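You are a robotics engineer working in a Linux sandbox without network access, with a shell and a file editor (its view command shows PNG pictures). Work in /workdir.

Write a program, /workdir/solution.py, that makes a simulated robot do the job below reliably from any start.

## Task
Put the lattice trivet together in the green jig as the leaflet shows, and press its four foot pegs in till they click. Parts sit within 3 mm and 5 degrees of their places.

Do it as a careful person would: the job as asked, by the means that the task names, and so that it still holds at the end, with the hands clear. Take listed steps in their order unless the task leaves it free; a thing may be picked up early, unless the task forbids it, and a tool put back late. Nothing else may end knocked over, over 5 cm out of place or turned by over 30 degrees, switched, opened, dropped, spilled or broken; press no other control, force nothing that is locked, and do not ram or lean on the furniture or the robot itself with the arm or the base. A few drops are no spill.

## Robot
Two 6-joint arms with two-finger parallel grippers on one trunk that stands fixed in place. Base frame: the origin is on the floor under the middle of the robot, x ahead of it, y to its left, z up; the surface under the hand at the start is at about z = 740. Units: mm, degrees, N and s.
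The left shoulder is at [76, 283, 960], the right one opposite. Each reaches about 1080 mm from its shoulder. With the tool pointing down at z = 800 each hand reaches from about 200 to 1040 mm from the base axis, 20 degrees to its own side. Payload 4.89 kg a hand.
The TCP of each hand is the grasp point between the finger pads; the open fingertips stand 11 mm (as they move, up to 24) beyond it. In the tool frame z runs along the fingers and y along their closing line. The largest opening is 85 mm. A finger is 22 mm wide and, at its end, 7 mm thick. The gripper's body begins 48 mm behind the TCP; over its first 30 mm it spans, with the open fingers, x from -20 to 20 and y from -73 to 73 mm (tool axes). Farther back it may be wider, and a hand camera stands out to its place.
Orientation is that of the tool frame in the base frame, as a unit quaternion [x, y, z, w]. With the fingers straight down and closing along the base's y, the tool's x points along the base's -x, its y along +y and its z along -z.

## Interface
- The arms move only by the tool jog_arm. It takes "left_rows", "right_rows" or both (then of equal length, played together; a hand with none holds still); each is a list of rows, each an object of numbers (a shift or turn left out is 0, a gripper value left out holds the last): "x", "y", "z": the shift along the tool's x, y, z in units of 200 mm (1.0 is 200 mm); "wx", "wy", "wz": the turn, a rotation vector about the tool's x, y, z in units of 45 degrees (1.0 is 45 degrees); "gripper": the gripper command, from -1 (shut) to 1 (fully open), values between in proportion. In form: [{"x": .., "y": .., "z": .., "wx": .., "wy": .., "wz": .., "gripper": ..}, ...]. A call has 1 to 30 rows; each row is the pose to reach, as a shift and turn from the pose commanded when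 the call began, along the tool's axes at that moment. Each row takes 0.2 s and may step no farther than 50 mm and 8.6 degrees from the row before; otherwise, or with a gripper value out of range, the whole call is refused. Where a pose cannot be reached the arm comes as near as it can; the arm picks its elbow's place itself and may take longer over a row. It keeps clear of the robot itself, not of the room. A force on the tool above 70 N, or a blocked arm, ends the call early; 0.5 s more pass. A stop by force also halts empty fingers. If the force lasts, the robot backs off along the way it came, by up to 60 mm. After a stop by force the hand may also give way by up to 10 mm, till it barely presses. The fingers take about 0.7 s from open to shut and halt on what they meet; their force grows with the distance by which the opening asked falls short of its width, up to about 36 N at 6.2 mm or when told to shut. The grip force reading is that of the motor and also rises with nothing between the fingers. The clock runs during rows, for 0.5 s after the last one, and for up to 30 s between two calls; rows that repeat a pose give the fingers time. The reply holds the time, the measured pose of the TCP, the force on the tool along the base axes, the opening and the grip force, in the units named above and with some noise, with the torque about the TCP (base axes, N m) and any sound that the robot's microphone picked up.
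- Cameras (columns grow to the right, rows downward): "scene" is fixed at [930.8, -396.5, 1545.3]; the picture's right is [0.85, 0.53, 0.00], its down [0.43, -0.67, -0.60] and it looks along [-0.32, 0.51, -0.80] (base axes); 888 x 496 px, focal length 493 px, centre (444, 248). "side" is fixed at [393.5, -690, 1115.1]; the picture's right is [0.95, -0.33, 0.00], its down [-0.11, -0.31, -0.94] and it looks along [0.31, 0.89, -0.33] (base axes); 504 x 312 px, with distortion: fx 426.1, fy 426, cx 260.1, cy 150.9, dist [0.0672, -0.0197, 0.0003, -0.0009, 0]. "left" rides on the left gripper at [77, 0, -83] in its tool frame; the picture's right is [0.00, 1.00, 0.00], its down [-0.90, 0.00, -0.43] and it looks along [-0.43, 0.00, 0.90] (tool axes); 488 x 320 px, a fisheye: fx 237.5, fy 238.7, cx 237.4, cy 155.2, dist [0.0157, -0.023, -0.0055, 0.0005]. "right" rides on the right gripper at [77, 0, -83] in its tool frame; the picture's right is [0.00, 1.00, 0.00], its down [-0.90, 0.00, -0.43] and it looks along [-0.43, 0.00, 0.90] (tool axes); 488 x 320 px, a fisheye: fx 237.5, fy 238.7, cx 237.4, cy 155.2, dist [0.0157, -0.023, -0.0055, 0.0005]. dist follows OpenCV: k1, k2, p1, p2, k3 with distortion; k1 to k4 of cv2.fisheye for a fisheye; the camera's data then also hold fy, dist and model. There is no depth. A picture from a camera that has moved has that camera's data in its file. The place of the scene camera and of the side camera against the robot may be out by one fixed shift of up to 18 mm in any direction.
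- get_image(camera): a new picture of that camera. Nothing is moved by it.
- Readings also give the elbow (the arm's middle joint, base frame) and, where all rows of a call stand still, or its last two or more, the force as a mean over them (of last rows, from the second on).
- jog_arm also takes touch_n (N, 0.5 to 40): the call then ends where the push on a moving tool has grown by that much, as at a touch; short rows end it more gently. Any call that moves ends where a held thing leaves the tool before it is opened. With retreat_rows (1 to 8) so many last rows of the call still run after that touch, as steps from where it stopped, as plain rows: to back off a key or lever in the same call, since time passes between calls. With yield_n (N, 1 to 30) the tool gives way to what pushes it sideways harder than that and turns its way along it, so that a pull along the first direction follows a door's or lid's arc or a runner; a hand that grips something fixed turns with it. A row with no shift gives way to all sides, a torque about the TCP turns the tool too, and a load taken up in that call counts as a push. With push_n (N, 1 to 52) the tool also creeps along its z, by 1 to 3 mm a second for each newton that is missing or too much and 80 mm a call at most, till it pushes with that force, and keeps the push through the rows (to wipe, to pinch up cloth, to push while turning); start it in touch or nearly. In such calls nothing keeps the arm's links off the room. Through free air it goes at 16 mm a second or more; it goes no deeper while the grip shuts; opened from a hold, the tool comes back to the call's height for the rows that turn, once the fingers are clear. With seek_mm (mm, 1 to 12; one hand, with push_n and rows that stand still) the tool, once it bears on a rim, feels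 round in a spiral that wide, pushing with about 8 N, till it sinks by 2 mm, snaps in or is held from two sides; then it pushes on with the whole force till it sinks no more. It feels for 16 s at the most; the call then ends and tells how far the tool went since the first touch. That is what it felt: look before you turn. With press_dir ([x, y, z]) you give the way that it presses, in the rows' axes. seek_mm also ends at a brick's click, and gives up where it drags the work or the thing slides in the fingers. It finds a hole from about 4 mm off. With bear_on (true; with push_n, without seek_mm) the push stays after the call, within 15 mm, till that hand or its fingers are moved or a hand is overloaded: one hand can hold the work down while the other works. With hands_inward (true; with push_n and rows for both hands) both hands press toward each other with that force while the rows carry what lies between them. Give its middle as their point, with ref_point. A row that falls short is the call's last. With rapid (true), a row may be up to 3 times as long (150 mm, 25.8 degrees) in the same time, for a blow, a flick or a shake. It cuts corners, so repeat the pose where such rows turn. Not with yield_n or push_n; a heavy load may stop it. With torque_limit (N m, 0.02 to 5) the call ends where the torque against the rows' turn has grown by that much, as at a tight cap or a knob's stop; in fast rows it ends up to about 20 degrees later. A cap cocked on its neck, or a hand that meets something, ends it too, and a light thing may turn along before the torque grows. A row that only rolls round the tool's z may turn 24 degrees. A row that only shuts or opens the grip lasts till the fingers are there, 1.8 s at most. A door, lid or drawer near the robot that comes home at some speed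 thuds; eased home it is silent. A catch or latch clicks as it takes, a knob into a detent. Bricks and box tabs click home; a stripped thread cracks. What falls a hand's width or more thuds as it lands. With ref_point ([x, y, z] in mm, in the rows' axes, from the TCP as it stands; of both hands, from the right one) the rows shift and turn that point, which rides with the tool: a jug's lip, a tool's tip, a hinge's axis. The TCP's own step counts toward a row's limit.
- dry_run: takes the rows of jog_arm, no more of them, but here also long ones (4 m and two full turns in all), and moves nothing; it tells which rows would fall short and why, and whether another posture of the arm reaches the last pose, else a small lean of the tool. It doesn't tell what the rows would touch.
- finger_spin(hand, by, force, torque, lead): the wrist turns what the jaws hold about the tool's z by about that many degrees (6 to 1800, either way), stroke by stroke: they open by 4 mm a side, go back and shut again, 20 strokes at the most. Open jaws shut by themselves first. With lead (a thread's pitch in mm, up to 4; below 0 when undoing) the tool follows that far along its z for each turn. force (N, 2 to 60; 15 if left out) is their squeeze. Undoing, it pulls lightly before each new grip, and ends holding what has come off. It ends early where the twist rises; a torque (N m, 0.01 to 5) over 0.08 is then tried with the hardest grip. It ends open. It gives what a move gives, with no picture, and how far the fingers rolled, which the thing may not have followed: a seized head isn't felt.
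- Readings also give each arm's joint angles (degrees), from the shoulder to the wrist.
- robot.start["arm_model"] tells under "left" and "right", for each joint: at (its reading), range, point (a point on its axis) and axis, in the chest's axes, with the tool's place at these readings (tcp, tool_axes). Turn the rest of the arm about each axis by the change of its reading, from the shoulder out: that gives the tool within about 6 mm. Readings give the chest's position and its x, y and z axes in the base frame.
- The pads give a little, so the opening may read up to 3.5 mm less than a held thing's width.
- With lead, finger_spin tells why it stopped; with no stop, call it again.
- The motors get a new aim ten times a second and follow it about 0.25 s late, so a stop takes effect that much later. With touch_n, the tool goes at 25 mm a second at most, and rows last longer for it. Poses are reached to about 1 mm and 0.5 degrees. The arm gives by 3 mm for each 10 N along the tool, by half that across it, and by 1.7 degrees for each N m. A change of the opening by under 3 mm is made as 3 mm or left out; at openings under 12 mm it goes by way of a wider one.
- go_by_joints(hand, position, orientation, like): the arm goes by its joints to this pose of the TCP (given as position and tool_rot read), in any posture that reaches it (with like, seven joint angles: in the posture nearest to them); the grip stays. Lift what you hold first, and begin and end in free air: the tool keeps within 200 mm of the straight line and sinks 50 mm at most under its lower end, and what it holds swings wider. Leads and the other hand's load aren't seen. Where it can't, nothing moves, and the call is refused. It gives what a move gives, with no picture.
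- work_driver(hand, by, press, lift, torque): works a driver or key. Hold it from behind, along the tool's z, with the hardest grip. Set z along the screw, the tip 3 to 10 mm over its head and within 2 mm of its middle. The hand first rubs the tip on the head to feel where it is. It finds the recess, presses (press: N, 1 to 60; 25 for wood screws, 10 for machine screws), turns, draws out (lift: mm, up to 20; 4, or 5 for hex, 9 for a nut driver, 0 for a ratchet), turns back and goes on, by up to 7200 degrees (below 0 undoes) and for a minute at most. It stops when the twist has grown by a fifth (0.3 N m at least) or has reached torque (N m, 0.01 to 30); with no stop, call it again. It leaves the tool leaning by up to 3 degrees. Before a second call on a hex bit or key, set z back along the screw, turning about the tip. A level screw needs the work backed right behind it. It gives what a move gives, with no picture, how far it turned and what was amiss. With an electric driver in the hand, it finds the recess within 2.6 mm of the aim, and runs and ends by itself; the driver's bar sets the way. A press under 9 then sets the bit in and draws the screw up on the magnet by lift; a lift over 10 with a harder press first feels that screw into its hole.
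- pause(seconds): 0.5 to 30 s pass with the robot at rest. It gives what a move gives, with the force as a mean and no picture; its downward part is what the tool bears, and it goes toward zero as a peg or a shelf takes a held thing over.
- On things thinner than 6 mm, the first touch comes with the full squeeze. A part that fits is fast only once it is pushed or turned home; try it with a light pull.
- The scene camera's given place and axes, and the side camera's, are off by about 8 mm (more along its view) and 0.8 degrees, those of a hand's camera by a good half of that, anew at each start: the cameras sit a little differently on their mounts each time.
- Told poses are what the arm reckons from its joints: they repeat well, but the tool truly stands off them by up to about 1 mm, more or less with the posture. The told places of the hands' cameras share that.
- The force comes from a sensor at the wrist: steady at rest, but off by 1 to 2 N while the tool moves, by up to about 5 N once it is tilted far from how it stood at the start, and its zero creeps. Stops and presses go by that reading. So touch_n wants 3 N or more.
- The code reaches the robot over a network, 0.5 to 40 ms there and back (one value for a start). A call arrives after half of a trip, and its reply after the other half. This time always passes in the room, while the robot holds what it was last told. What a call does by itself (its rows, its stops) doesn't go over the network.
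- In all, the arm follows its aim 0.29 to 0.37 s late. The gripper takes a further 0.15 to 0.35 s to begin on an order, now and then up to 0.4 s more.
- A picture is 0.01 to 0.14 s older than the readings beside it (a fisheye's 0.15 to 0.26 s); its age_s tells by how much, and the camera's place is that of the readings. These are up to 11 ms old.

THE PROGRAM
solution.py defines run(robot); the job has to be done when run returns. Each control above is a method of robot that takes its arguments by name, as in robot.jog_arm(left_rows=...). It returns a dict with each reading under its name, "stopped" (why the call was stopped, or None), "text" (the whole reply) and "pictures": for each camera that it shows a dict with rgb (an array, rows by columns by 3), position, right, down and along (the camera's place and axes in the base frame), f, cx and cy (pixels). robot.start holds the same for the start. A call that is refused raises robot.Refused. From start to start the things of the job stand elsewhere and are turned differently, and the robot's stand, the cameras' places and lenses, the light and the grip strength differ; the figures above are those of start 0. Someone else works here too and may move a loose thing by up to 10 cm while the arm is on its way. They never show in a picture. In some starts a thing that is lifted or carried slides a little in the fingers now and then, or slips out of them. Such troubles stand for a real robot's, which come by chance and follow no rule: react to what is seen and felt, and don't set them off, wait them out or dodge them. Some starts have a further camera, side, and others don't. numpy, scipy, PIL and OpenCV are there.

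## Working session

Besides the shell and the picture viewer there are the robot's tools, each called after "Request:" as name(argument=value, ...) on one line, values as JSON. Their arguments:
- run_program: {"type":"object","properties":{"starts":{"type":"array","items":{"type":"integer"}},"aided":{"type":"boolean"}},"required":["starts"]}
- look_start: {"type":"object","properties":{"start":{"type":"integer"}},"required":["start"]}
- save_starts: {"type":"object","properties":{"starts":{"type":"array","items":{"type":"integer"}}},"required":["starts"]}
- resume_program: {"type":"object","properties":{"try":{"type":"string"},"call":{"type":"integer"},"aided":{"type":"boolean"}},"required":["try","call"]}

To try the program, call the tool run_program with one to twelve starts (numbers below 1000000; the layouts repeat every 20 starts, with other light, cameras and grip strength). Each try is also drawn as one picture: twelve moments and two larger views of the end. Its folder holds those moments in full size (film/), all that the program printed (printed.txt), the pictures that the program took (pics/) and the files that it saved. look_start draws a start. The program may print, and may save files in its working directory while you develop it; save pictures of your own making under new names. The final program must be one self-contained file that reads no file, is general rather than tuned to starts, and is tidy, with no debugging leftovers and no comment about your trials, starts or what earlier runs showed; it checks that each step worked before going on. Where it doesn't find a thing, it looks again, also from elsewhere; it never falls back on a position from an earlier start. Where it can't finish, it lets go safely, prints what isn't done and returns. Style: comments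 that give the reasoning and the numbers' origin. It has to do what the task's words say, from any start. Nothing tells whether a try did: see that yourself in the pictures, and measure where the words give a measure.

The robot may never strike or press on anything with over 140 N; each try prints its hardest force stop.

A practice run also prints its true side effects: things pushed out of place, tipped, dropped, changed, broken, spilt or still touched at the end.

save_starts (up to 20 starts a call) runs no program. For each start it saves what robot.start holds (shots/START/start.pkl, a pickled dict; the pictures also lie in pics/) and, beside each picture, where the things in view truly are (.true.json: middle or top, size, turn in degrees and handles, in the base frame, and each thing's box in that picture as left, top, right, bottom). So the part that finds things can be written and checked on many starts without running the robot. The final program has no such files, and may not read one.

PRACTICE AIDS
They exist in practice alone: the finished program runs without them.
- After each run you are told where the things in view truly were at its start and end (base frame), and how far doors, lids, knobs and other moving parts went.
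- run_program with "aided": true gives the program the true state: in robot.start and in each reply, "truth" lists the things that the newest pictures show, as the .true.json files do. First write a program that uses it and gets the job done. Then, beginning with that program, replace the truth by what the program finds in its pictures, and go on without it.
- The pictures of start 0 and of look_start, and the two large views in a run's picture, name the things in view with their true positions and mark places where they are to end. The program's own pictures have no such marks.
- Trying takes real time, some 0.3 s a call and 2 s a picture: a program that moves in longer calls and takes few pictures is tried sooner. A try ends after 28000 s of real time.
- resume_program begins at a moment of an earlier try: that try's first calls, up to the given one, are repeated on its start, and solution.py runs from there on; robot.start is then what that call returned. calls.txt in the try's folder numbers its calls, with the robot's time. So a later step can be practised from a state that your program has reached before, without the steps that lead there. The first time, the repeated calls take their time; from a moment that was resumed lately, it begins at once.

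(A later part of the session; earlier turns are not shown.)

```bash
cd /workdir; python3 -c "
import pickle,json
for s in range(20):
    d=pickle.load(open(f'shots/{s}/start.pkl','rb'))
    T={}
    for c in d['pictures']:
        for o in json.load(open(f'shots/{s}/pics/000_{c}.true.json'))['things']:
            T[(o['name'],tuple(o['centre']))]=o
    j=[o for o in T.values() if o['name']=='trivet jig'][0]
    jc=j['centre']
    print(s,jc,j['yaw'],[ (o['name'][0]+o['name'].split()[1][0],int(o['centre'][0]-jc[0]),int(o['centre'][1]-jc[1]),int(o['yaw'])) for o in sorted(T.values(),key=lambda o:(o['name'].split()[-2],o['centre'])) if 'slat' in o['name']], [(o['name'],o['centre'],o['yaw']) for o in T.values() if 'slat' not in o['name'] and o['name'] not in ('foot peg','trivet jig','trivet kit board')], d['pictures']['left']['f'],d['pictures']['left']['rgb'].shape,d['pictures']['left'].get('model'), d['pictures']['right']['f'],d['pictures']['scene']['f'],d['pictures']['scene']['rgb'].shape, list(d['pictures']))
"
python3 -c "
from PIL import Image
import pickle
for cam in ['scene','left','right']:
    ims=[Image.fromarray(pickle.load(open(f'/workdir/shots/{s}/start.pkl','rb'))['pictures'][cam]['rgb']) for s in range(20)]
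    w,h=(488,320) if cam!='scene' else (500,280)
    M=Image.new('RGB',(w*4,h*5))
    for i,im in enumerate(ims): M.paste(im.resize((w,h)),(w*(i%4),h*(i//4)))
    M.save(f'/tmp/m_{cam}.png')
"
```

```text
0 [653.0, 70.0, 766.0] -90.0 [('dm', -63, -245, -88), ('pm', -7, -245, -89), ('dm', 49, -245, -92), ('pm', 105, -245, -91), ('pw', -63, 245, -89), ('dw', -7, 245, -88), ('dw', 49, 245, -92), ('pw', 105, 245, -91)] [] 237.5 (320, 488, 3) fisheye 237.5 493.1 (496, 888, 3) ['scene', 'right', 'left', 'side']
1 [653.0, 20.0, 766.0] -90.0 [('dm', -63, -245, -88), ('pm', -7, -245, -89), ('dm', 49, -245, -92), ('pm', 105, -245, -91), ('pw', -63, 245, -89), ('dw', -7, 245, -88), ('dw', 49, 245, -92), ('pw', 105, 245, -91)] [] 237.5 (320, 488, 3) fisheye 237.5 681.4 (496, 888, 3) ['scene', 'right', 'left', 'side']
2 [653.0, 70.0, 766.0] -90.0 [('dm', -63, -245, -88), ('pm', -7, -245, -89), ('dm', 49, -245, -92), ('pm', 105, -245, -91), ('pw', -63, 245, -89), ('dw', -7, 245, -88), ('dw', 49, 245, -92), ('pw', 105, 245, -91)] [('trivet leaflet', [976.0, 47.0, 873.0], -89.0)] 237.5 (320, 488, 3) fisheye 237.5 562.5 (496, 888, 3) ['scene', 'right', 'left', 'side']
3 [703.0, 20.0, 766.0] -90.0 [('dm', -63, -245, -88), ('pm', -7, -245, -89), ('dm', 49, -245, -92), ('pm', 105, -245, -91), ('pw', -63, 245, -89), ('dw', -7, 245, -88), ('dw', 49, 245, -92), ('pw', 105, 245, -91)] [] 237.5 (320, 488, 3) fisheye 237.5 470.8 (496, 888, 3) ['scene', 'right', 'left', 'side']
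4 [603.0, 20.0, 766.0] -90.0 [('dm', -63, -245, -88), ('pm', -7, -245, -89), ('dm', 49, -245, -92), ('pm', 105, -245, -91), ('pw', -63, 245, -89), ('dw', -7, 245, -88), ('dw', 49, 245, -92), ('pw', 105, 245, -91)] [('trivet leaflet', [922.0, 59.0, 873.0], -91.0)] 237.5 (320, 488, 3) fisheye 237.5 539.3 (496, 888, 3) ['scene', 'right', 'left', 'side']
5 [653.0, 70.0, 766.0] -90.0 [('dm', -63, -245, -88), ('pm', -7, -245, -89), ('dm', 49, -245, -92), ('pm', 105, -245, -91), ('pw', -63, 245, -89), ('dw', -7, 245, -88), ('dw', 49, 245, -92), ('pw', 105, 245, -91)] [] 237.5 (320, 488, 3) fisheye 237.5 485.6 (496, 888, 3) ['scene', 'right', 'left', 'side']
6 [653.0, 20.0, 766.0] -90.0 [('dm', -63, -245, -88), ('pm', -7, -245, -89), ('dm', 49, -245, -92), ('pm', 105, -245, -91), ('pw', -63, 245, -89), ('dw', -7, 245, -88), ('dw', 49, 245, -92), ('pw', 105, 245, -91)] [] 237.5 (320, 488, 3) fisheye 237.5 566.8 (496, 888, 3) ['scene', 'right', 'left', 'side']
7 [653.0, 20.0, 766.0] -90.0 [('dm', -63, -245, -88), ('pm', -7, -245, -89), ('dm', 49, -245, -92), ('pm', 105, -245, -91), ('pw', -63, 245, -89), ('dw', -7, 245, -88), ('dw', 49, 245, -92), ('pw', 105, 245, -91)] [] 237.5 (320, 488, 3) fisheye 237.5 538.5 (496, 888, 3) ['scene', 'right', 'left', 'side']
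8 [603.0, 70.0, 766.0] -90.0 [('dm', -63, -245, -88), ('pm', -7, -245, -89), ('dm', 49, -245, -92), ('pm', 105, -245, -91), ('pw', -63, 245, -89), ('dw', -7, 245, -88), ('dw', 49, 245, -92), ('pw', 105, 245, -91)] [] 237.5 (320, 488, 3) fisheye 237.5 681.4 (496, 888, 3) ['scene', 'right', 'left', 'side']
9 [653.0, 120.0, 766.0] -90.0 [('dm', -63, -245, -88), ('pm', -7, -245, -89), ('dm', 49, -245, -92), ('pm', 105, -245, -91), ('pw', -63, 245, -89), ('dw', -7, 245, -88), ('dw', 49, 245, -92), ('pw', 105, 245, -91)] [] 237.5 (320, 488, 3) fisheye 237.5 543.1 (496, 888, 3) ['scene', 'right', 'left', 'side']
10 [703.0, -30.0, 766.0] -90.0 [('dm', -63, -245, -88), ('pm', -7, -245, -89), ('dm', 49, -245, -92), ('pm', 105, -245, -91), ('pw', -63, 245, -89), ('dw', -7, 245, -88), ('dw', 49, 245, -92), ('pw', 105, 245, -91)] [] 237.5 (320, 488, 3) fisheye 237.5 554.4 (496, 888, 3) ['scene', 'right', 'left', 'side']
11 [753.0, 120.0, 766.0] -90.0 [('dm', -63, -245, -88), ('pm', -7, -245, -89), ('dm', 49, -245, -92), ('pm', 105, -245, -91), ('pw', -63, 245, -89), ('dw', -7, 245, -88), ('dw', 49, 245, -92), ('pw', 105, 245, -91)] [] 237.5 (320, 488, 3) fisheye 237.5 541.5 (496, 888, 3) ['scene', 'right', 'left', 'side']
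12 [753.0, 120.0, 766.0] -90.0 [('dm', -63, -245, -88), ('pm', -7, -245, -89), ('dm', 49, -245, -92), ('pm', 105, -245, -91), ('pw', -63, 245, -89), ('dw', -7, 245, -88), ('dw', 49, 245, -92), ('pw', 105, 245, -91)] [] 237.5 (320, 488, 3) fisheye 237.5 507.5 (496, 888, 3) ['scene', 'right', 'left', 'side']
13 [753.0, 120.0, 766.0] -90.0 [('dm', -63, -245, -88), ('pm', -7, -245, -89), ('dm', 49, -245, -92), ('pm', 105, -245, -91), ('pw', -63, 245, -89), ('dw', -7, 245, -88), ('dw', 49, 245, -92), ('pw', 105, 245, -91)] [] 237.5 (320, 488, 3) fisheye 237.5 530.0 (496, 888, 3) ['scene', 'right', 'left', 'side']
14 [653.0, -30.0, 766.0] -90.0 [('dm', -63, -245, -88), ('pm', -7, -245, -89), ('dm', 49, -245, -92), ('pm', 105, -245, -91), ('pw', -63, 245, -89), ('dw', -7, 245, -88), ('dw', 49, 245, -92), ('pw', 105, 245, -91)] [] 237.5 (320, 488, 3) fisheye 237.5 579.4 (496, 888, 3) ['scene', 'right', 'left', 'side']
15 [603.0, 20.0, 766.0] -90.0 [('dm', -63, -245, -88), ('pm', -7, -245, -89), ('dm', 49, -245, -92), ('pm', 105, -245, -91), ('pw', -63, 245, -89), ('dw', -7, 245, -88), ('dw', 49, 245, -92), ('pw', 105, 245, -91)] [] 237.5 (320, 488, 3) fisheye 237.5 681.4 (496, 888, 3) ['scene', 'right', 'left', 'side']
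16 [653.0, 20.0, 766.0] -90.0 [('dm', -63, -245, -88), ('pm', -7, -245, -89), ('dm', 49, -245, -92), ('pm', 105, -245, -91), ('pw', -63, 245, -89), ('dw', -7, 245, -88), ('dw', 49, 245, -92), ('pw', 105, 245, -91)] [('trivet leaflet', [979.0, 11.0, 873.0], -87.0)] 237.5 (320, 488, 3) fisheye 237.5 678.7 (496, 888, 3) ['scene', 'right', 'left', 'side']
17 [653.0, 70.0, 766.0] -90.0 [('dm', -63, -245, -88), ('pm', -7, -245, -89), ('dm', 49, -245, -92), ('pm', 105, -245, -91), ('pw', -63, 245, -89), ('dw', -7, 245, -88), ('dw', 49, 245, -92), ('pw', 105, 245, -91)] [('trivet leaflet', [978.0, 33.0, 873.0], -88.0)] 237.5 (320, 488, 3) fisheye 237.5 681.4 (496, 888, 3) ['scene', 'right', 'left', 'side']
18 [603.0, -30.0, 766.0] -90.0 [('dm', -63, -245, -88), ('pm', -7, -245, -89), ('dm', 49, -245, -92), ('pm', 105, -245, -91), ('pw', -63, 245, -89), ('dw', -7, 245, -88), ('dw', 49, 245, -92), ('pw', 105, 245, -91)] [] 237.5 (320, 488, 3) fisheye 237.5 539.6 (496, 888, 3) ['scene', 'right', 'left', 'side']
19 [653.0, 20.0, 766.0] -90.0 [('dm', -63, -245, -88), ('pm', -7, -245, -89), ('dm', 49, -245, -92), ('pm', 105, -245, -91), ('pw', -63, 245, -89), ('dw', -7, 245, -88), ('dw', 49, 245, -92), ('pw', 105, 245, -91)] [] 237.5 (320, 488, 3) fisheye 237.5 652.7 (496, 888, 3) ['scene', 'right', 'left', 'side']
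```

View /tmp/m_scene.png

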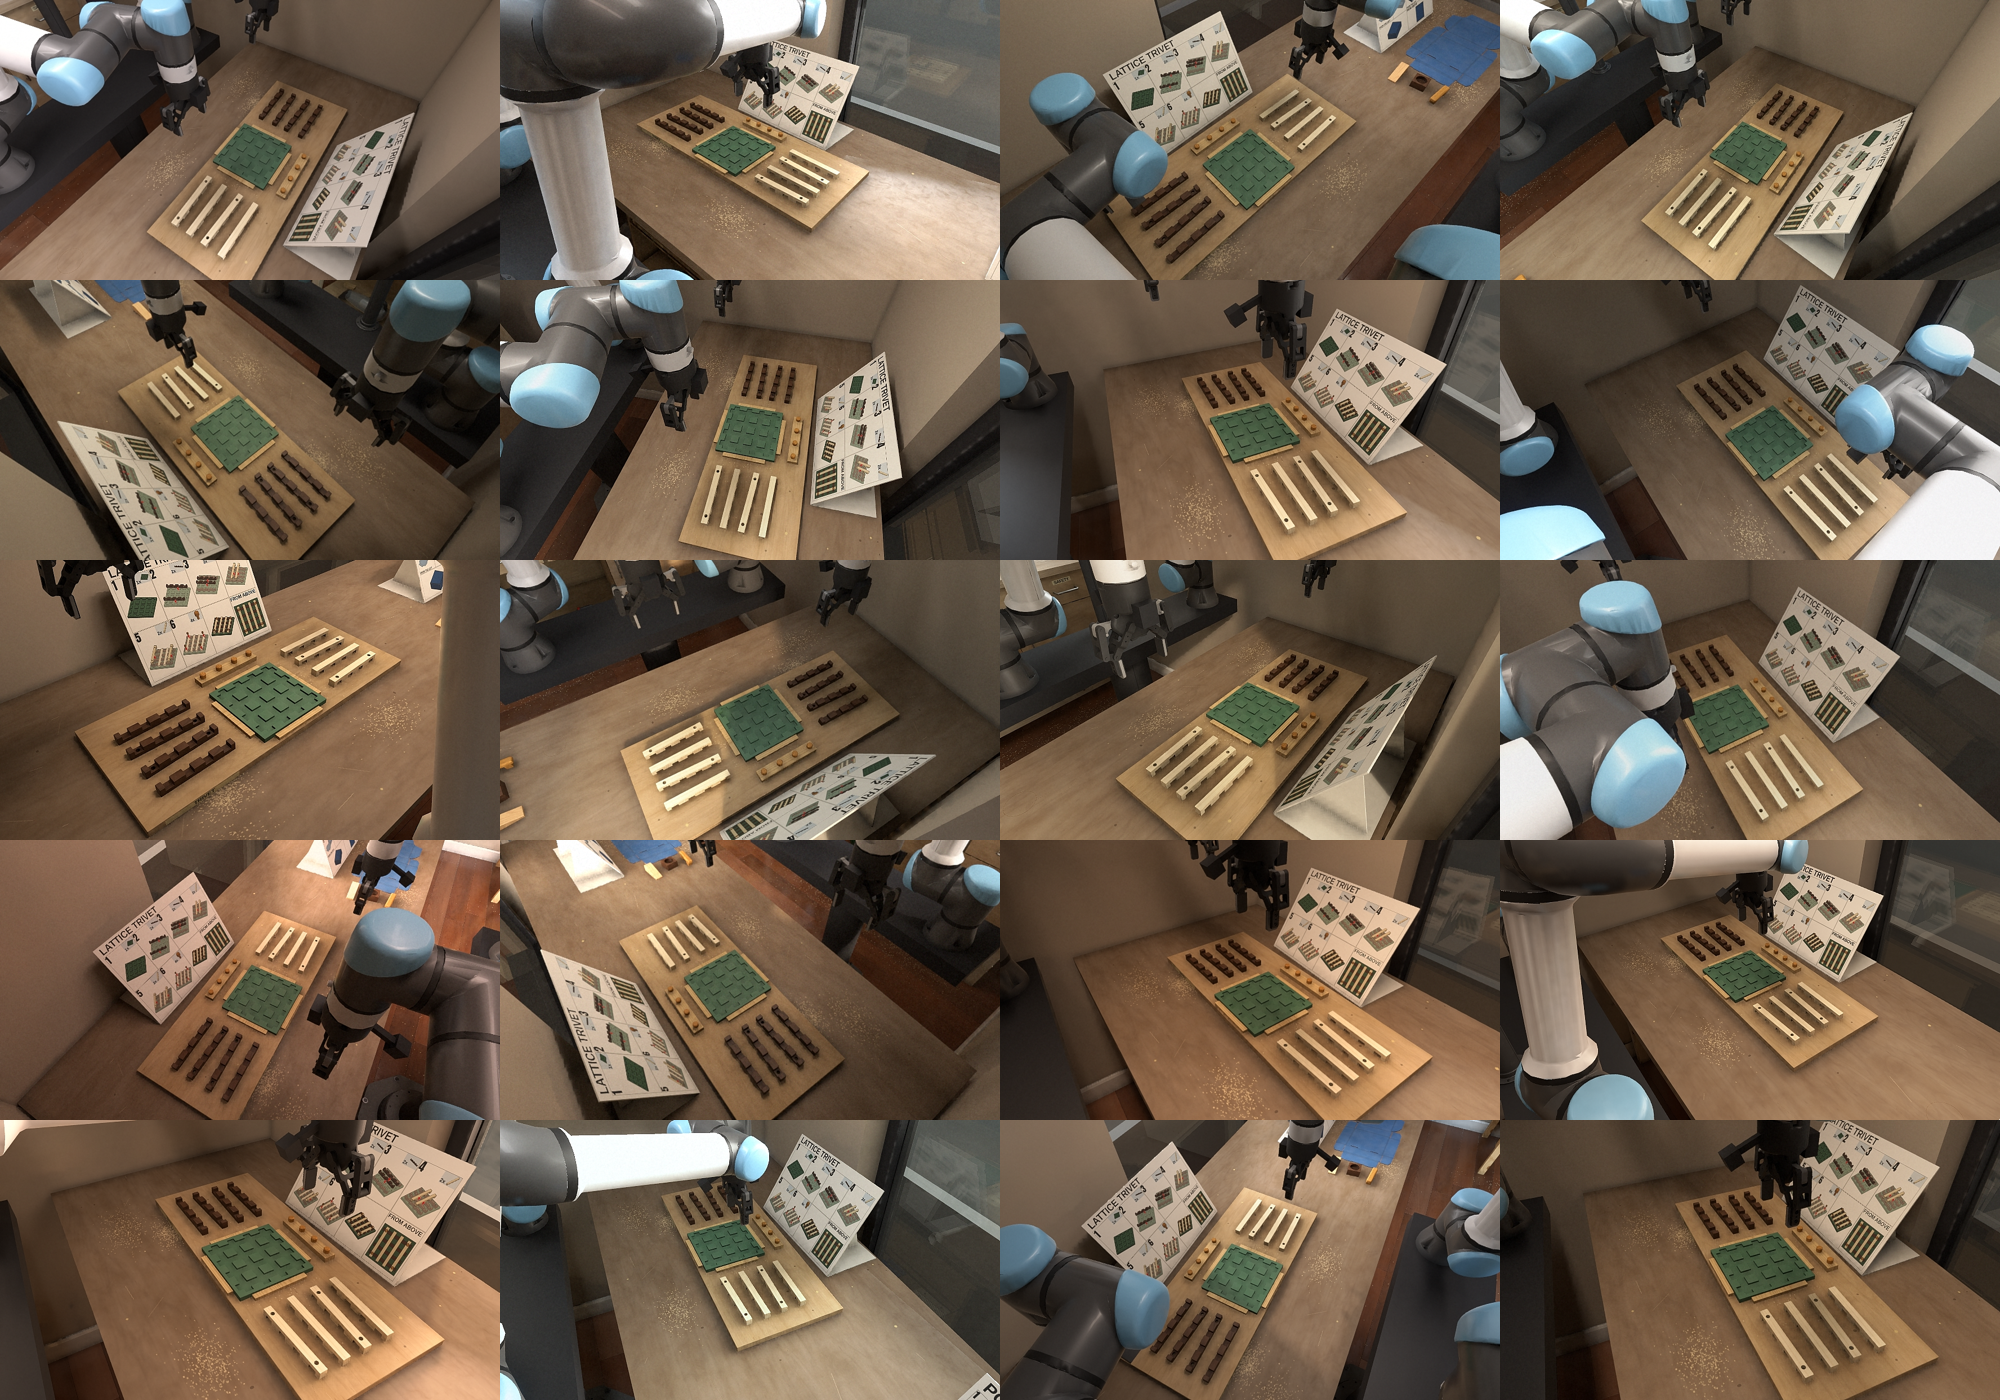

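View /tmp/m_right.png

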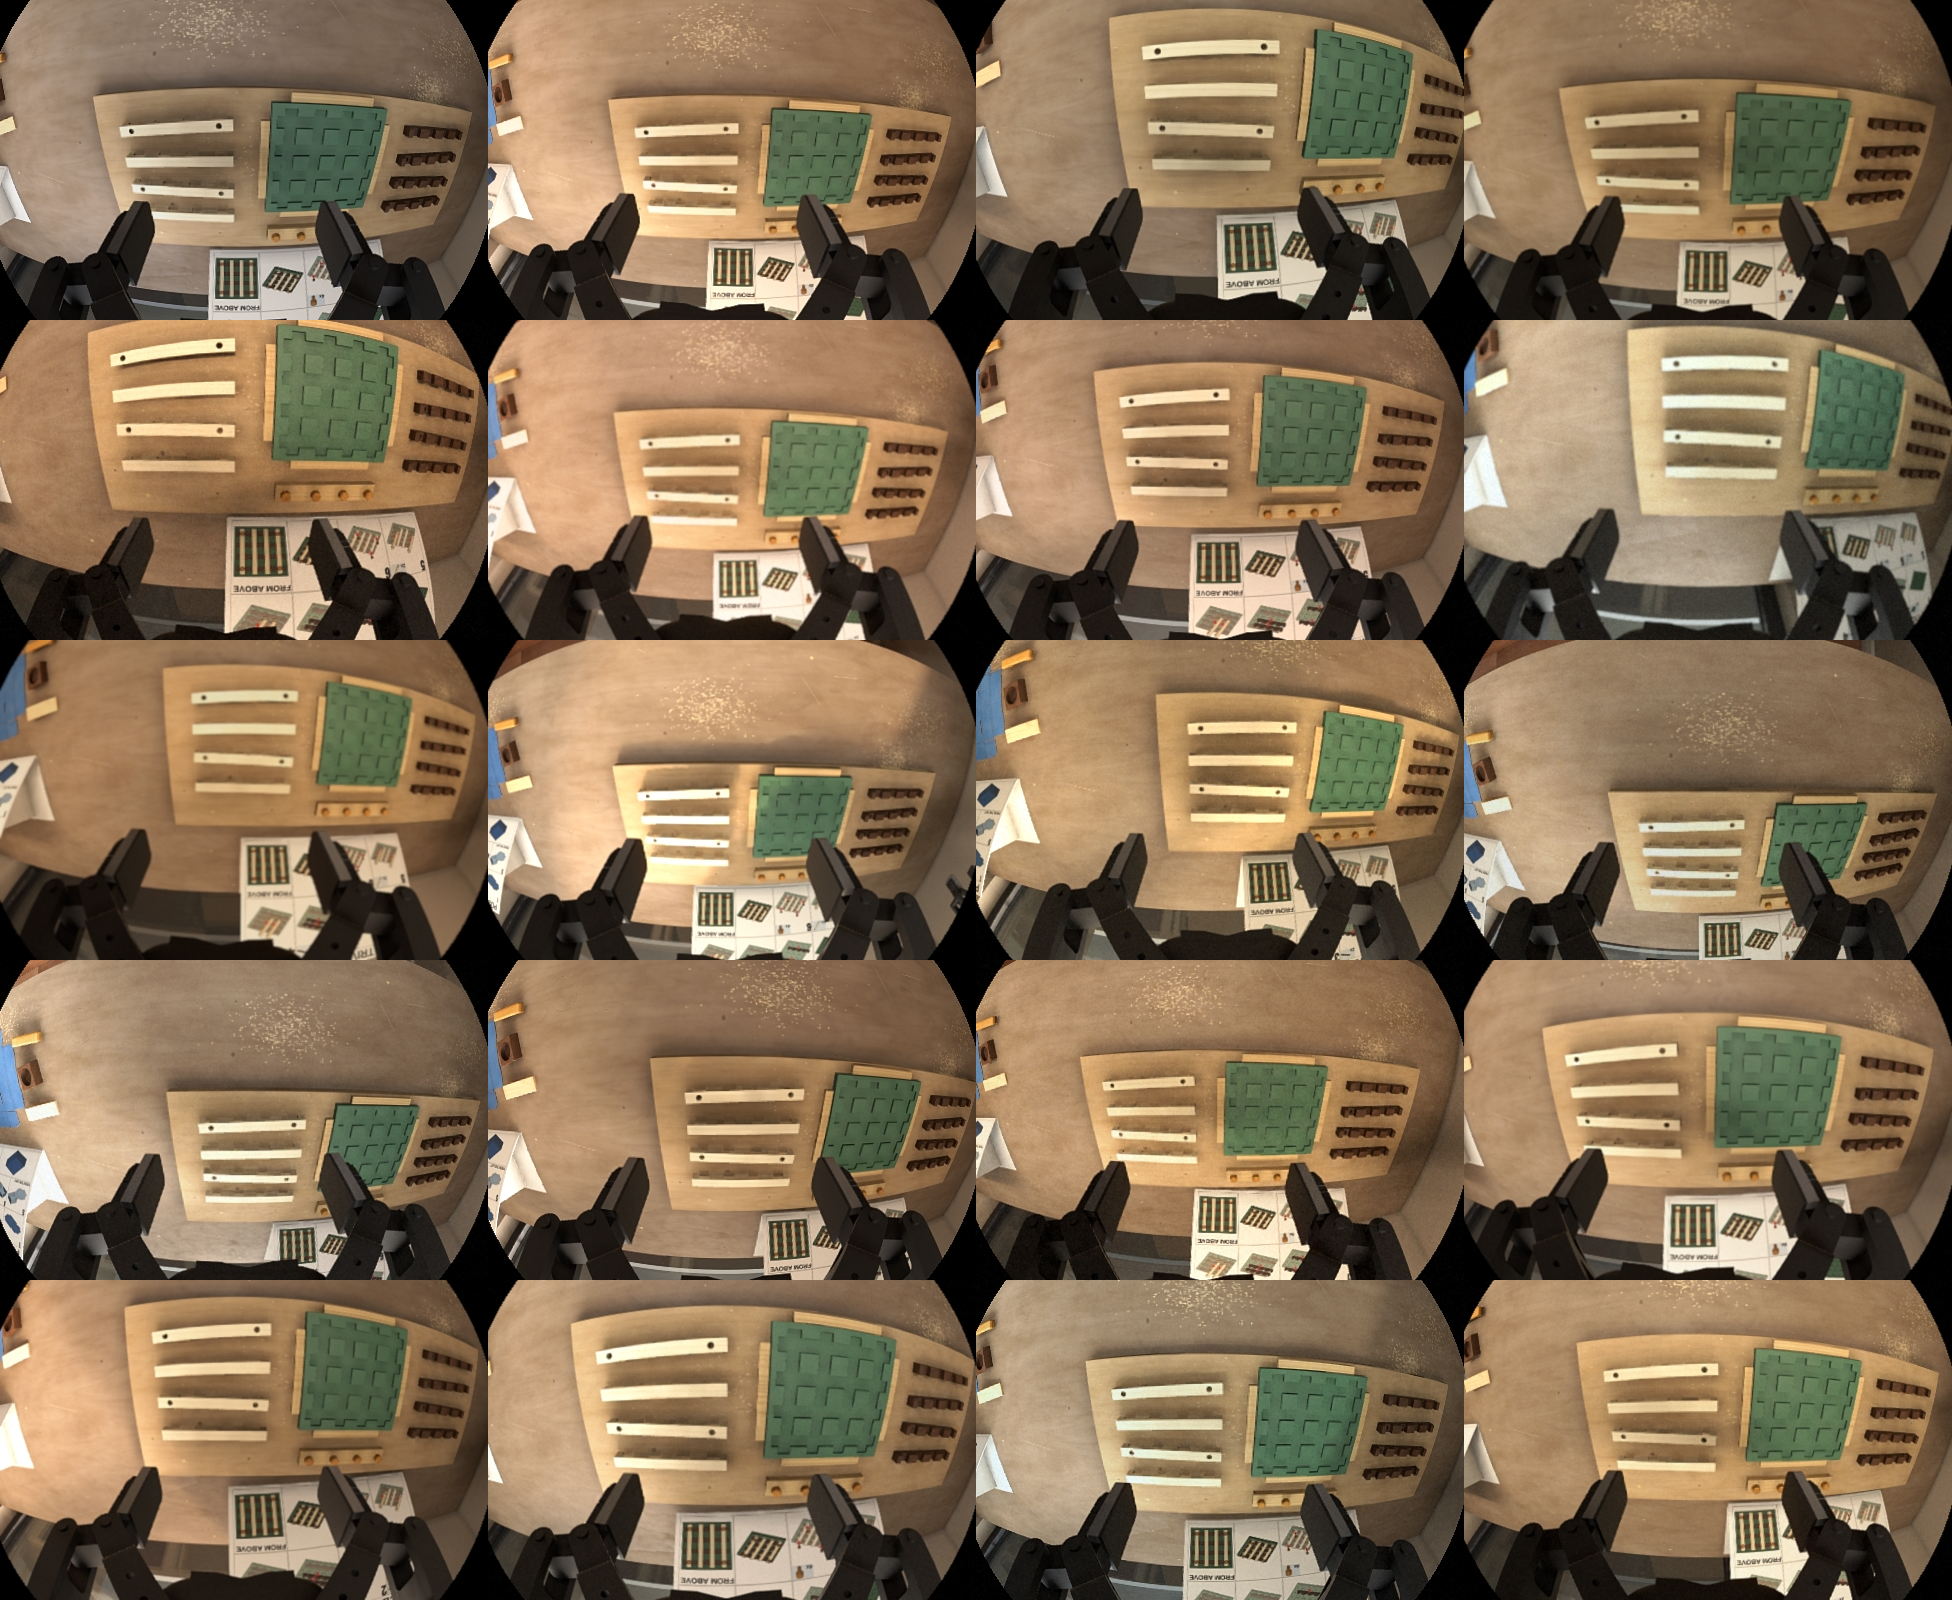

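```bash
cd /workdir; python3 -c "
from PIL import Image
import pickle
def g(s,c): return Image.fromarray(pickle.load(open(f'/workdir/shots/{s}/start.pkl','rb'))['pictures'][c]['rgb'])
a=g(8,'scene').crop((170,0,500,240)).resize((990,720),Image.LANCZOS)
b=g(19,'scene').crop((490,0,820,290)).resize((990,870),Image.LANCZOS)
M=Image.new('RGB',(1980,870));M.paste(a,(0,0));M.paste(b,(990,0));M.save('/tmp/a.png')
"
```

```text
(no output)
```

View /tmp/a.png

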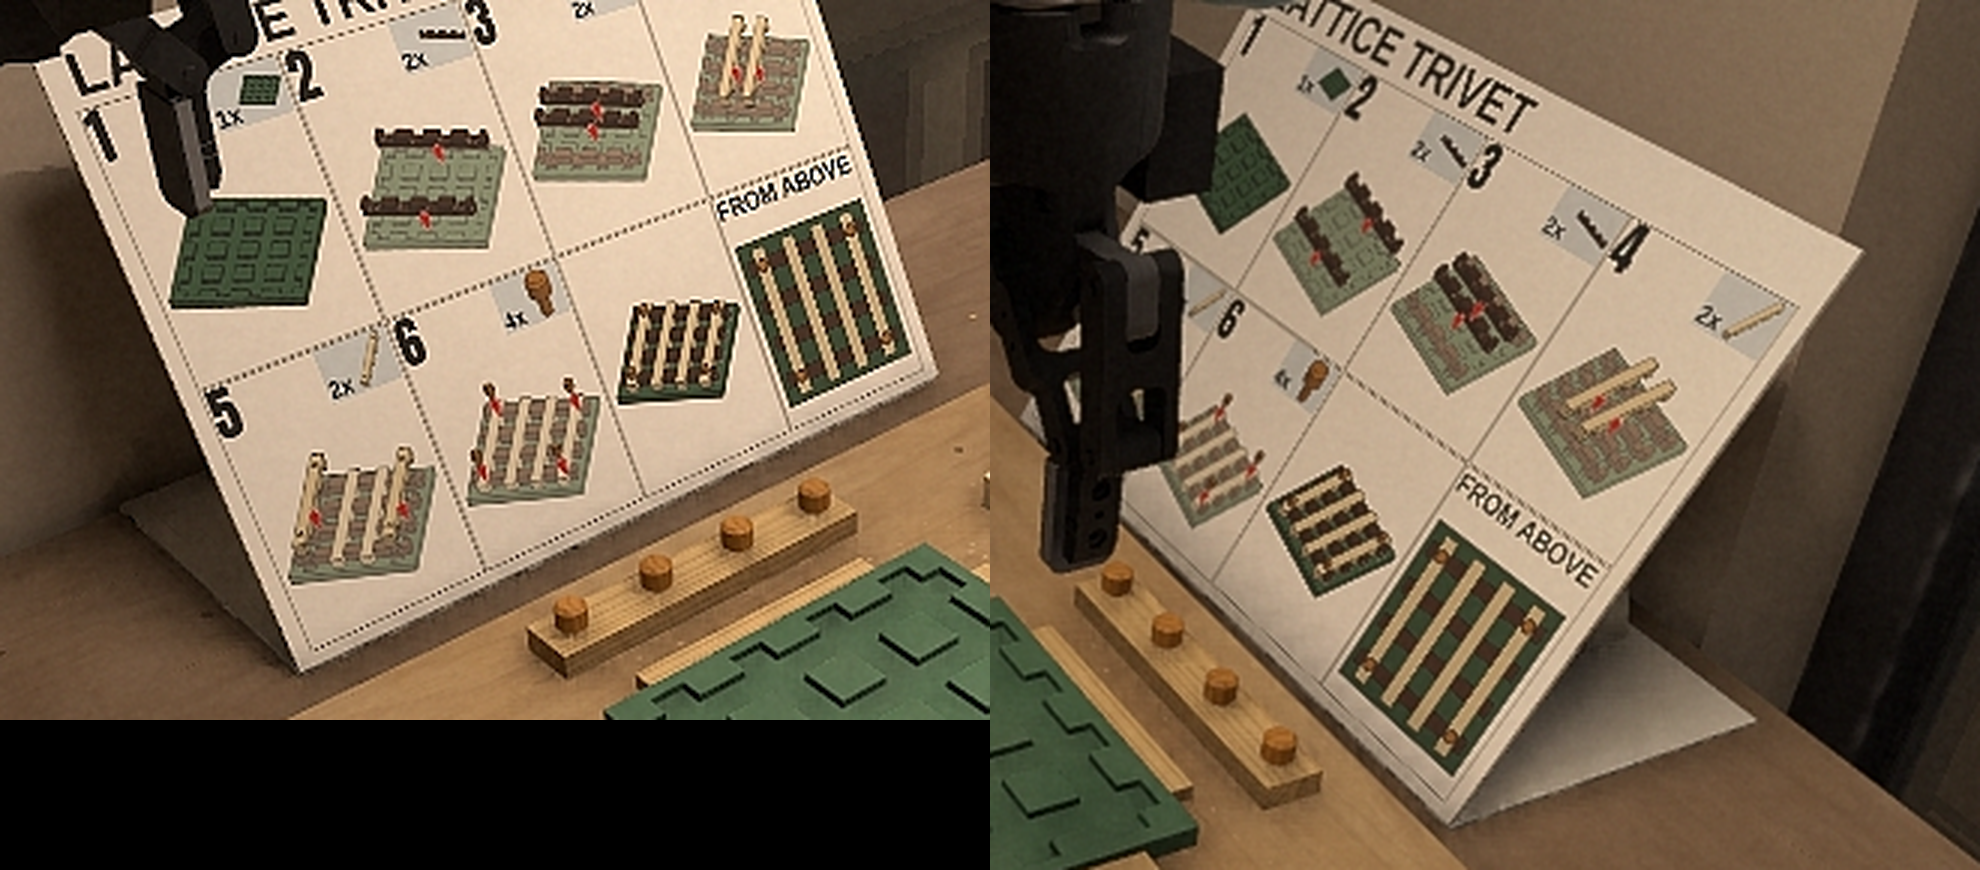

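```bash
mkdir -p /workdir/dev; cd /workdir; cat > dev/explore_lib.py <<'EOF'
import numpy as np, pickle, time
from scipy.spatial.transform import Rotation as Rot
R0 = np.diag([-1., 1., -1.])
def down(yaw, pitch=0):
    return Rot.from_euler('z', yaw, degrees=True).as_matrix() @ Rot.from_euler('y', pitch, degrees=True).as_matrix() @ R0
class Arm:
    def __init__(s, robot, side):
        s.robot, s.side = robot, side
        s.take(robot.start); s.shots=[]
    def take(s, r):
        s.r = r
        s.p = np.array(r[s.side+'_position'], float)
        s.R = Rot.from_quat(r[s.side+'_tool_rot']).as_matrix()
        return r
    def move(s, p, R=None, grip=None, step=30, hold=1, **kw):
        R = s.R if R is None else R
        d = s.R.T @ (np.array(p, float) - s.p); w = Rot.from_matrix(s.R.T @ R).as_rotvec(degrees=True)
        n = int(max(1, np.ceil(np.linalg.norm(d)/step), np.ceil(np.linalg.norm(w)/8)))
        if n+hold > 30:
            s.move((s.p+np.array(p))/2, s.R@Rot.from_rotvec(w/2,degrees=True).as_matrix(), grip, step, 0, **kw)
            return s.move(p,R,grip,step,hold,**kw)
        rows = []
        for i in list(range(1, n+1))+[n]*hold:
            row = dict(zip(('x','y','z','wx','wy','wz'), map(float, np.r_[d/200, w/45]*i/n)))
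            if grip is not None: row['gripper'] = grip
            rows.append(row)
        return s.take(s.robot.jog_arm(**{s.side+'_rows': rows}, **kw))
    def look(s, cam=None):
        cam = cam or s.side
        r = s.robot.get_image(camera=cam)
        pic = r['pictures'][cam]
        s.shots.append(dict(pic=pic, p=s.p.copy(), R=s.R.copy(), truth=r.get('truth'), cam=cam))
        return r
EOF
cat dev/explore_lib.py > solution.py; cat >> solution.py <<'EOF'
def run(robot):
    L, Rr = Arm(robot,'left'), Arm(robot,'right')
    r = Rr.move([500,-400,1000], down(0))
    print(r['text'], list(r), list(r.get('pictures',{})))
    J = np.array([653,70,0.])
    r = L.move(J+[0,0,900], down(0)); print(r['text'])
    r = L.look(); print(r['text'], list(r))
    for p,yaw,pitch in [([0,0,840],0,0),([40,0,810],0,0),([0,0,840],90,0),([0,0,840],-90,0),([0,245,840],-90,0),([21,245,820],0,0),([49,310,810],0,0),([49,310,810],-90,0),
                        ([21,-245,830],0,0),([49,-310,810],0,0),([130,0,830],0,0),([130,25,820],0,-30),([130,25,810],0,-45),
                        ([150,120,900],0,-30),([150,-120,900],0,-30),([150,0,900],0,-30),([180,70,970],0,-30),([180,-70,970],0,-30)]:
        t=time.time()
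        r = L.move(J+p, down(yaw,pitch)); print(p,yaw,pitch,L.p, r['stopped'], r['time'], r['left_joint angles'],time.time()-t)
        L.look(); print(time.time()-t)
    pickle.dump(L.shots, open('shots.pkl','wb'))
EOF
```

```text
(no output)
```

Request:
run_program(starts=[0], aided=true)

```text
start 0: the program ran to its end; ended at 53 s after 39 calls; force stops 0; side effects: none; picture: runs/002_start0/film.png
truly, at the start (base frame, mm): drilled walnut slat middle [646.0, 315.0, 769.0], turned -88.0 degrees; drilled maple slat middle [702.0, -175.0, 769.0], turned -92.0 degrees; plain walnut slat middle [590.0, 315.0, 769.0], turned -89.0 degrees; plain maple slat middle [758.0, -175.0, 769.0], turned -91.0 degrees; plain walnut slat middle [758.0, 315.0, 769.0], turned -91.0 degrees; plain maple slat middle [646.0, -175.0, 769.0], turned -89.0 degrees; drilled walnut slat middle [702.0, 315.0, 769.0], turned -92.0 degrees; drilled maple slat middle [590.0, -175.0, 769.0], turned -88.0 degrees; foot peg middle [808.0, 145.0, 774.0], turned -90.0 degrees; foot peg middle [808.0, 95.0, 774.0], turned -90.0 degrees; foot peg middle [808.0, 45.0, 774.0], turned -90.0 degrees; foot peg middle [808.0, -5.0, 774.0], turned -90.0 degrees; trivet jig middle [653.0, 70.0, 766.0], turned -90.0 degrees; trivet kit board middle [695.0, 70.0, 757.0], turned -90.0 degrees
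truly, at the end (base frame, mm): drilled walnut slat middle [646.0, 315.0, 769.0], turned -88.0 degrees; drilled maple slat middle [702.0, -175.0, 769.0], turned -92.0 degrees; plain walnut slat middle [590.0, 315.0, 769.0], turned -89.0 degrees; plain maple slat middle [758.0, -175.0, 769.0], turned -91.0 degrees; plain walnut slat middle [758.0, 315.0, 769.0], turned -91.0 degrees; plain maple slat middle [646.0, -175.0, 769.0], turned -89.0 degrees; drilled walnut slat middle [702.0, 315.0, 769.0], turned -92.0 degrees; drilled maple slat middle [590.0, -175.0, 769.0], turned -88.0 degrees; foot peg middle [808.0, 145.0, 774.0], turned -90.0 degrees; foot peg middle [808.0, 95.0, 774.0], turned -90.0 degrees; foot peg middle [808.0, 45.0, 774.0], turned -90.0 degrees; foot peg middle [808.0, -5.0, 774.0], turned -90.0 degrees; trivet leaflet middle [980.0, 70.0, 873.0], turned -90.0 degrees; trivet kit board middle [695.0, 70.0, 757.0], turned -90.0 degrees; trivet jig middle [653.0, 70.0, 766.0], turned -90.0 degrees; walnut candle block middle [485.0, -650.0, 754.0], turned 98.0 degrees
60.1]
chest axes: [[1.0, -0.0001, 0.0], [0.0001, 1.0, 0.0], [0.0, 0.0, 1.0]]
taken ['stopped', 'text', 'taken', 'truth', 'pictures']
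[0, 0, 840] 0 0 [653.3  70.  840.2] None 8.1 [19.2, 36.2, 0.0, 88.2, 124.5, 89.8, 19.3] 0.6408710479736328
1.5329663753509521
[40, 0, 810] 0 0 [692.2  70.6 809.5] None 9.4 [18.3, 42.5, 0.0, 81.8, 124.1, 90.1, 18.3] 0.573270320892334
1.2484986782073975
[0, 0, 840] 90 0 [653.4  69.7 839.7] None 12.8 [19.4, 36.3, 0.0, 88.0, 124.4, 90.2, 109.3] 1.3516736030578613
2.2250778675079346
[0, 0, 840] -90 0 [653.4  69.9 840.2] None 18.4 [19.2, 36.3, 0.0, 88.0, 124.2, 89.7, -70.7] 2.161891222000122
3.4477458000183105
[0, 245, 840] -90 0 [652.  315.3 841.1] None 21.2 [-2.8, 26.6, 0.0, 104.5, 131.2, 90.2, -92.7] 1.2406468391418457
1.9163990020751953
[21, 245, 820] 0 0 [673.9 314.7 819.6] None 24.5 [-2.7, 30.8, 0.0, 101.5, 132.5, 89.9, -2.6] 1.3932445049285889
2.17573881149292
[49, 310, 810] 0 0 [702.  379.7 809.6] None 26.1 [-8.3, 34.0, 0.0, 97.7, 131.4, 90.2, -8.3] 0.6497762203216553
1.2472965717315674
[49, 310, 810] -90 0 [702.1 379.4 810.2] None 29.5 [-8.4, 33.8, 0.0, 97.9, 131.7, 89.9, -98.6] 1.403853416442871
2.0297722816467285
[21, -245, 830] 0 0 [ 673.9 -174.8  830.5] None 34.3 [35.1, 59.3, 0.0, 46.3, 105.9, 90.2, 35.1] 1.8114988803863525
2.6341712474823
[49, -310, 810] 0 0 [ 702.1 -240.   810.2] None 35.9 [37.4, 82.2, 0.0, 2.6, 84.7, 89.9, 37.4] 0.6307179927825928
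1.2317919731140137
[130, 0, 830] 0 0 [783.2  70.2 829.8] None 39.0 [16.2, 51.4, 0.0, 61.6, 112.7, 89.9, 16.2] 1.3320233821868896
1.9493637084960938
[130, 25, 820] 0 -30 [783.   95.1 819.9] None 40.8 [17.0, 45.7, 0.0, 89.0, 163.7, 98.2, 14.7] 0.7099039554595947
1.6154899597167969
[130, 25, 810] 0 -45 [782.6  95.1 810.1] None 42.2 [18.5, 50.2, 0.0, 94.3, 187.8, 103.2, 13.3] 0.5580198764801025
1.1353662014007568
[150, 120, 900] 0 -30 [802.6 190.4 899.6] None 44.2 [8.6, 36.6, 0.0, 91.6, 158.1, 94.3, 7.6] 0.7862706184387207
1.365152359008789
[150, -120, 900] 0 -30 [802.4 -50.4 900.3] None 46.9 [27.2, 50.0, 0.0, 65.7, 142.9, 103.3, 23.7] 1.0905089378356934
2.042891025543213
[150, 0, 900] 0 -30 [802.9  70.2 899.2] None 48.9 [18.5, 42.1, 0.0, 81.0, 151.6, 99.0, 16.4] 0.7951219081878662
1.4575963020324707
[180, 70, 970] 0 -30 [833.4 140.2 970.6] None 50.7 [12.3, 37.0, 0.0, 78.5, 145.1, 96.0, 10.5] 0.7097909450531006
1.3882131576538086
[180, -70, 970] 0 -30 [ 8.334e+02 -2.000e-01  9.698e+02] None 52.7 [22.9, 45.8, 0.0, 62.6, 136.3, 101.4, 20.4] 0.7894928455352783
1.5581774711608887
```

```bash
cd /workdir; ls runs/002_start0 runs/002_start0/pics | head -60; head -30 runs/002_start0/printed.txt; head -8 runs/002_start0/calls.txt | cut -c1-300; cat > dev/mont.py <<'EOF'
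import numpy as np, cv2
def mont(ims, cols, out, scale=1, labels=None):
    h,w=ims[0].shape[:2]; h=int(h*scale); w=int(w*scale)
    rows=(len(ims)+cols-1)//cols
    M=np.zeros((rows*h,cols*w,3),np.uint8)
    for i,im in enumerate(ims):
        if im.ndim==2: im=np.dstack([im]*3)
        t=cv2.resize(np.ascontiguousarray(im),(w,h),interpolation=cv2.INTER_CUBIC if scale>1 else cv2.INTER_AREA)
        if labels is not None: cv2.putText(t,str(labels[i]),(3,14),0,0.45,(255,255,0),1)
        M[i//cols*h:(i//cols+1)*h,i%cols*w:(i%cols+1)*w]=t
    cv2.imwrite(out,M[...,::-1])
EOF
cd dev; python3 -c "
import pickle; from mont import *
S=pickle.load(open('../runs/002_start0/shots.pkl','rb'))
mont([s['pic']['rgb'] for s in S[:12]],3,'/tmp/a.png',1.3,range(12))
mont([s['pic']['rgb'][::-1,::-1] for s in S[13:]],2,'/tmp/b.png',1.8,range(13,20))
"
```

```text
runs/002_start0:
calls.txt
film
film.png
pics
printed.txt
shots.pkl
solution.py

runs/002_start0/pics:
000_left.json
000_left.png
000_right.json
000_right.png
000_scene.json
000_scene.png
000_side.json
000_side.png
004_left.json
004_left.png
006_left.json
006_left.png
008_left.json
008_left.png
011_left.json
011_left.png
014_left.json
014_left.png
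016_left.json
016_left.png
019_left.json
019_left.png
021_left.json
021_left.png
023_left.json
023_left.png
026_left.json
026_left.png
028_left.json
028_left.png
030_left.json
030_left.png
033_left.json
033_left.png
035_left.json
035_left.png
037_left.json
037_left.png
040_left.json
040_left.png
042_left.json
042_left.png
044_left.json
044_left.png
047_left.json
047_left.png
time: 3.1
left_position: [506.8, 337.5, 1032.5]
left_tool_rot: [0.0, 1.0, 0.001, -0.001]
left_contact_force: [-0.1, -0.1, -0.2]
left_moment: [0.01, -0.01, 0.0]
left_finger_gap: 85.3
left_gripper_force: 0.1
left_joint angles: [-6.6, -5.7, 0.0, 111.7, 105.9, 90.1, -6.6]
left_elbow: [18.9, 408.0, 1383.0]
right_position: [499.7, -400.6, 999.7]
right_tool_rot: [0.0, 1.0, 0.0, 0.001]
right_contact_force: [0.3, 0.1, 0.2]
right_moment: [-0.01, 0.03, 0.0]
right_finger_gap: 85.3
right_gripper_force: 0.0
right_joint angles: [-15.2, -6.3, 0.0, 117.4, 111.1, 89.9, -15.2]
right_elbow: [17.2, -401.1, 1382.0]
right joints allow a turn about the tool's z of: [190.0, -160.0]
chest position: [0.0, 0.1, 960.1]
chest axes: [[1.0, 0.0, 0.0], [0.0, 1.0, 0.0], [0.0, 0.0, 1.0]] ['stopped', 'text', 'time', 'left_position', 'left_tool_rot', 'left_contact_force', 'left_moment', 'left_finger_gap', 'left_gripper_force', 'left_joint angles', 'left_elbow', 'right_position', 'right_tool_rot', 'right_contact_force', 'right_moment', 'right_finger_gap', 'right_gripper_force', 'right_joint angles', 'right_elbow', "right joints allow a turn about the tool's z of", 'chest position', 'chest axes', 'truth', 'pictures'] []
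time: 6.5
left_position: [653.3, 69.8, 900.1]
left_tool_rot: [0.0, 1.0, 0.001, -0.001]
left_contact_force: [-0.2, 1.3, 0.1]
left_moment: [-0.18, -0.02, 0.0]
left_finger_gap: 85.3
left_gripper_force: 0.1
left_joint angles: [19.4, 32.2, 0.0, 84.6, 116.7, 90.1, 19.4]
left_elbow: [271.8, 338.2, 1320.2]
right_position: [499.8, -400.3, 999.8]
1 3.1 s jog_arm
2 6.5 s jog_arm
3 6.5 s get_image
4 8.1 s jog_arm
5 8.1 s get_image
6 9.4 s jog_arm
7 9.5 s get_image
8 12.8 s jog_arm
```

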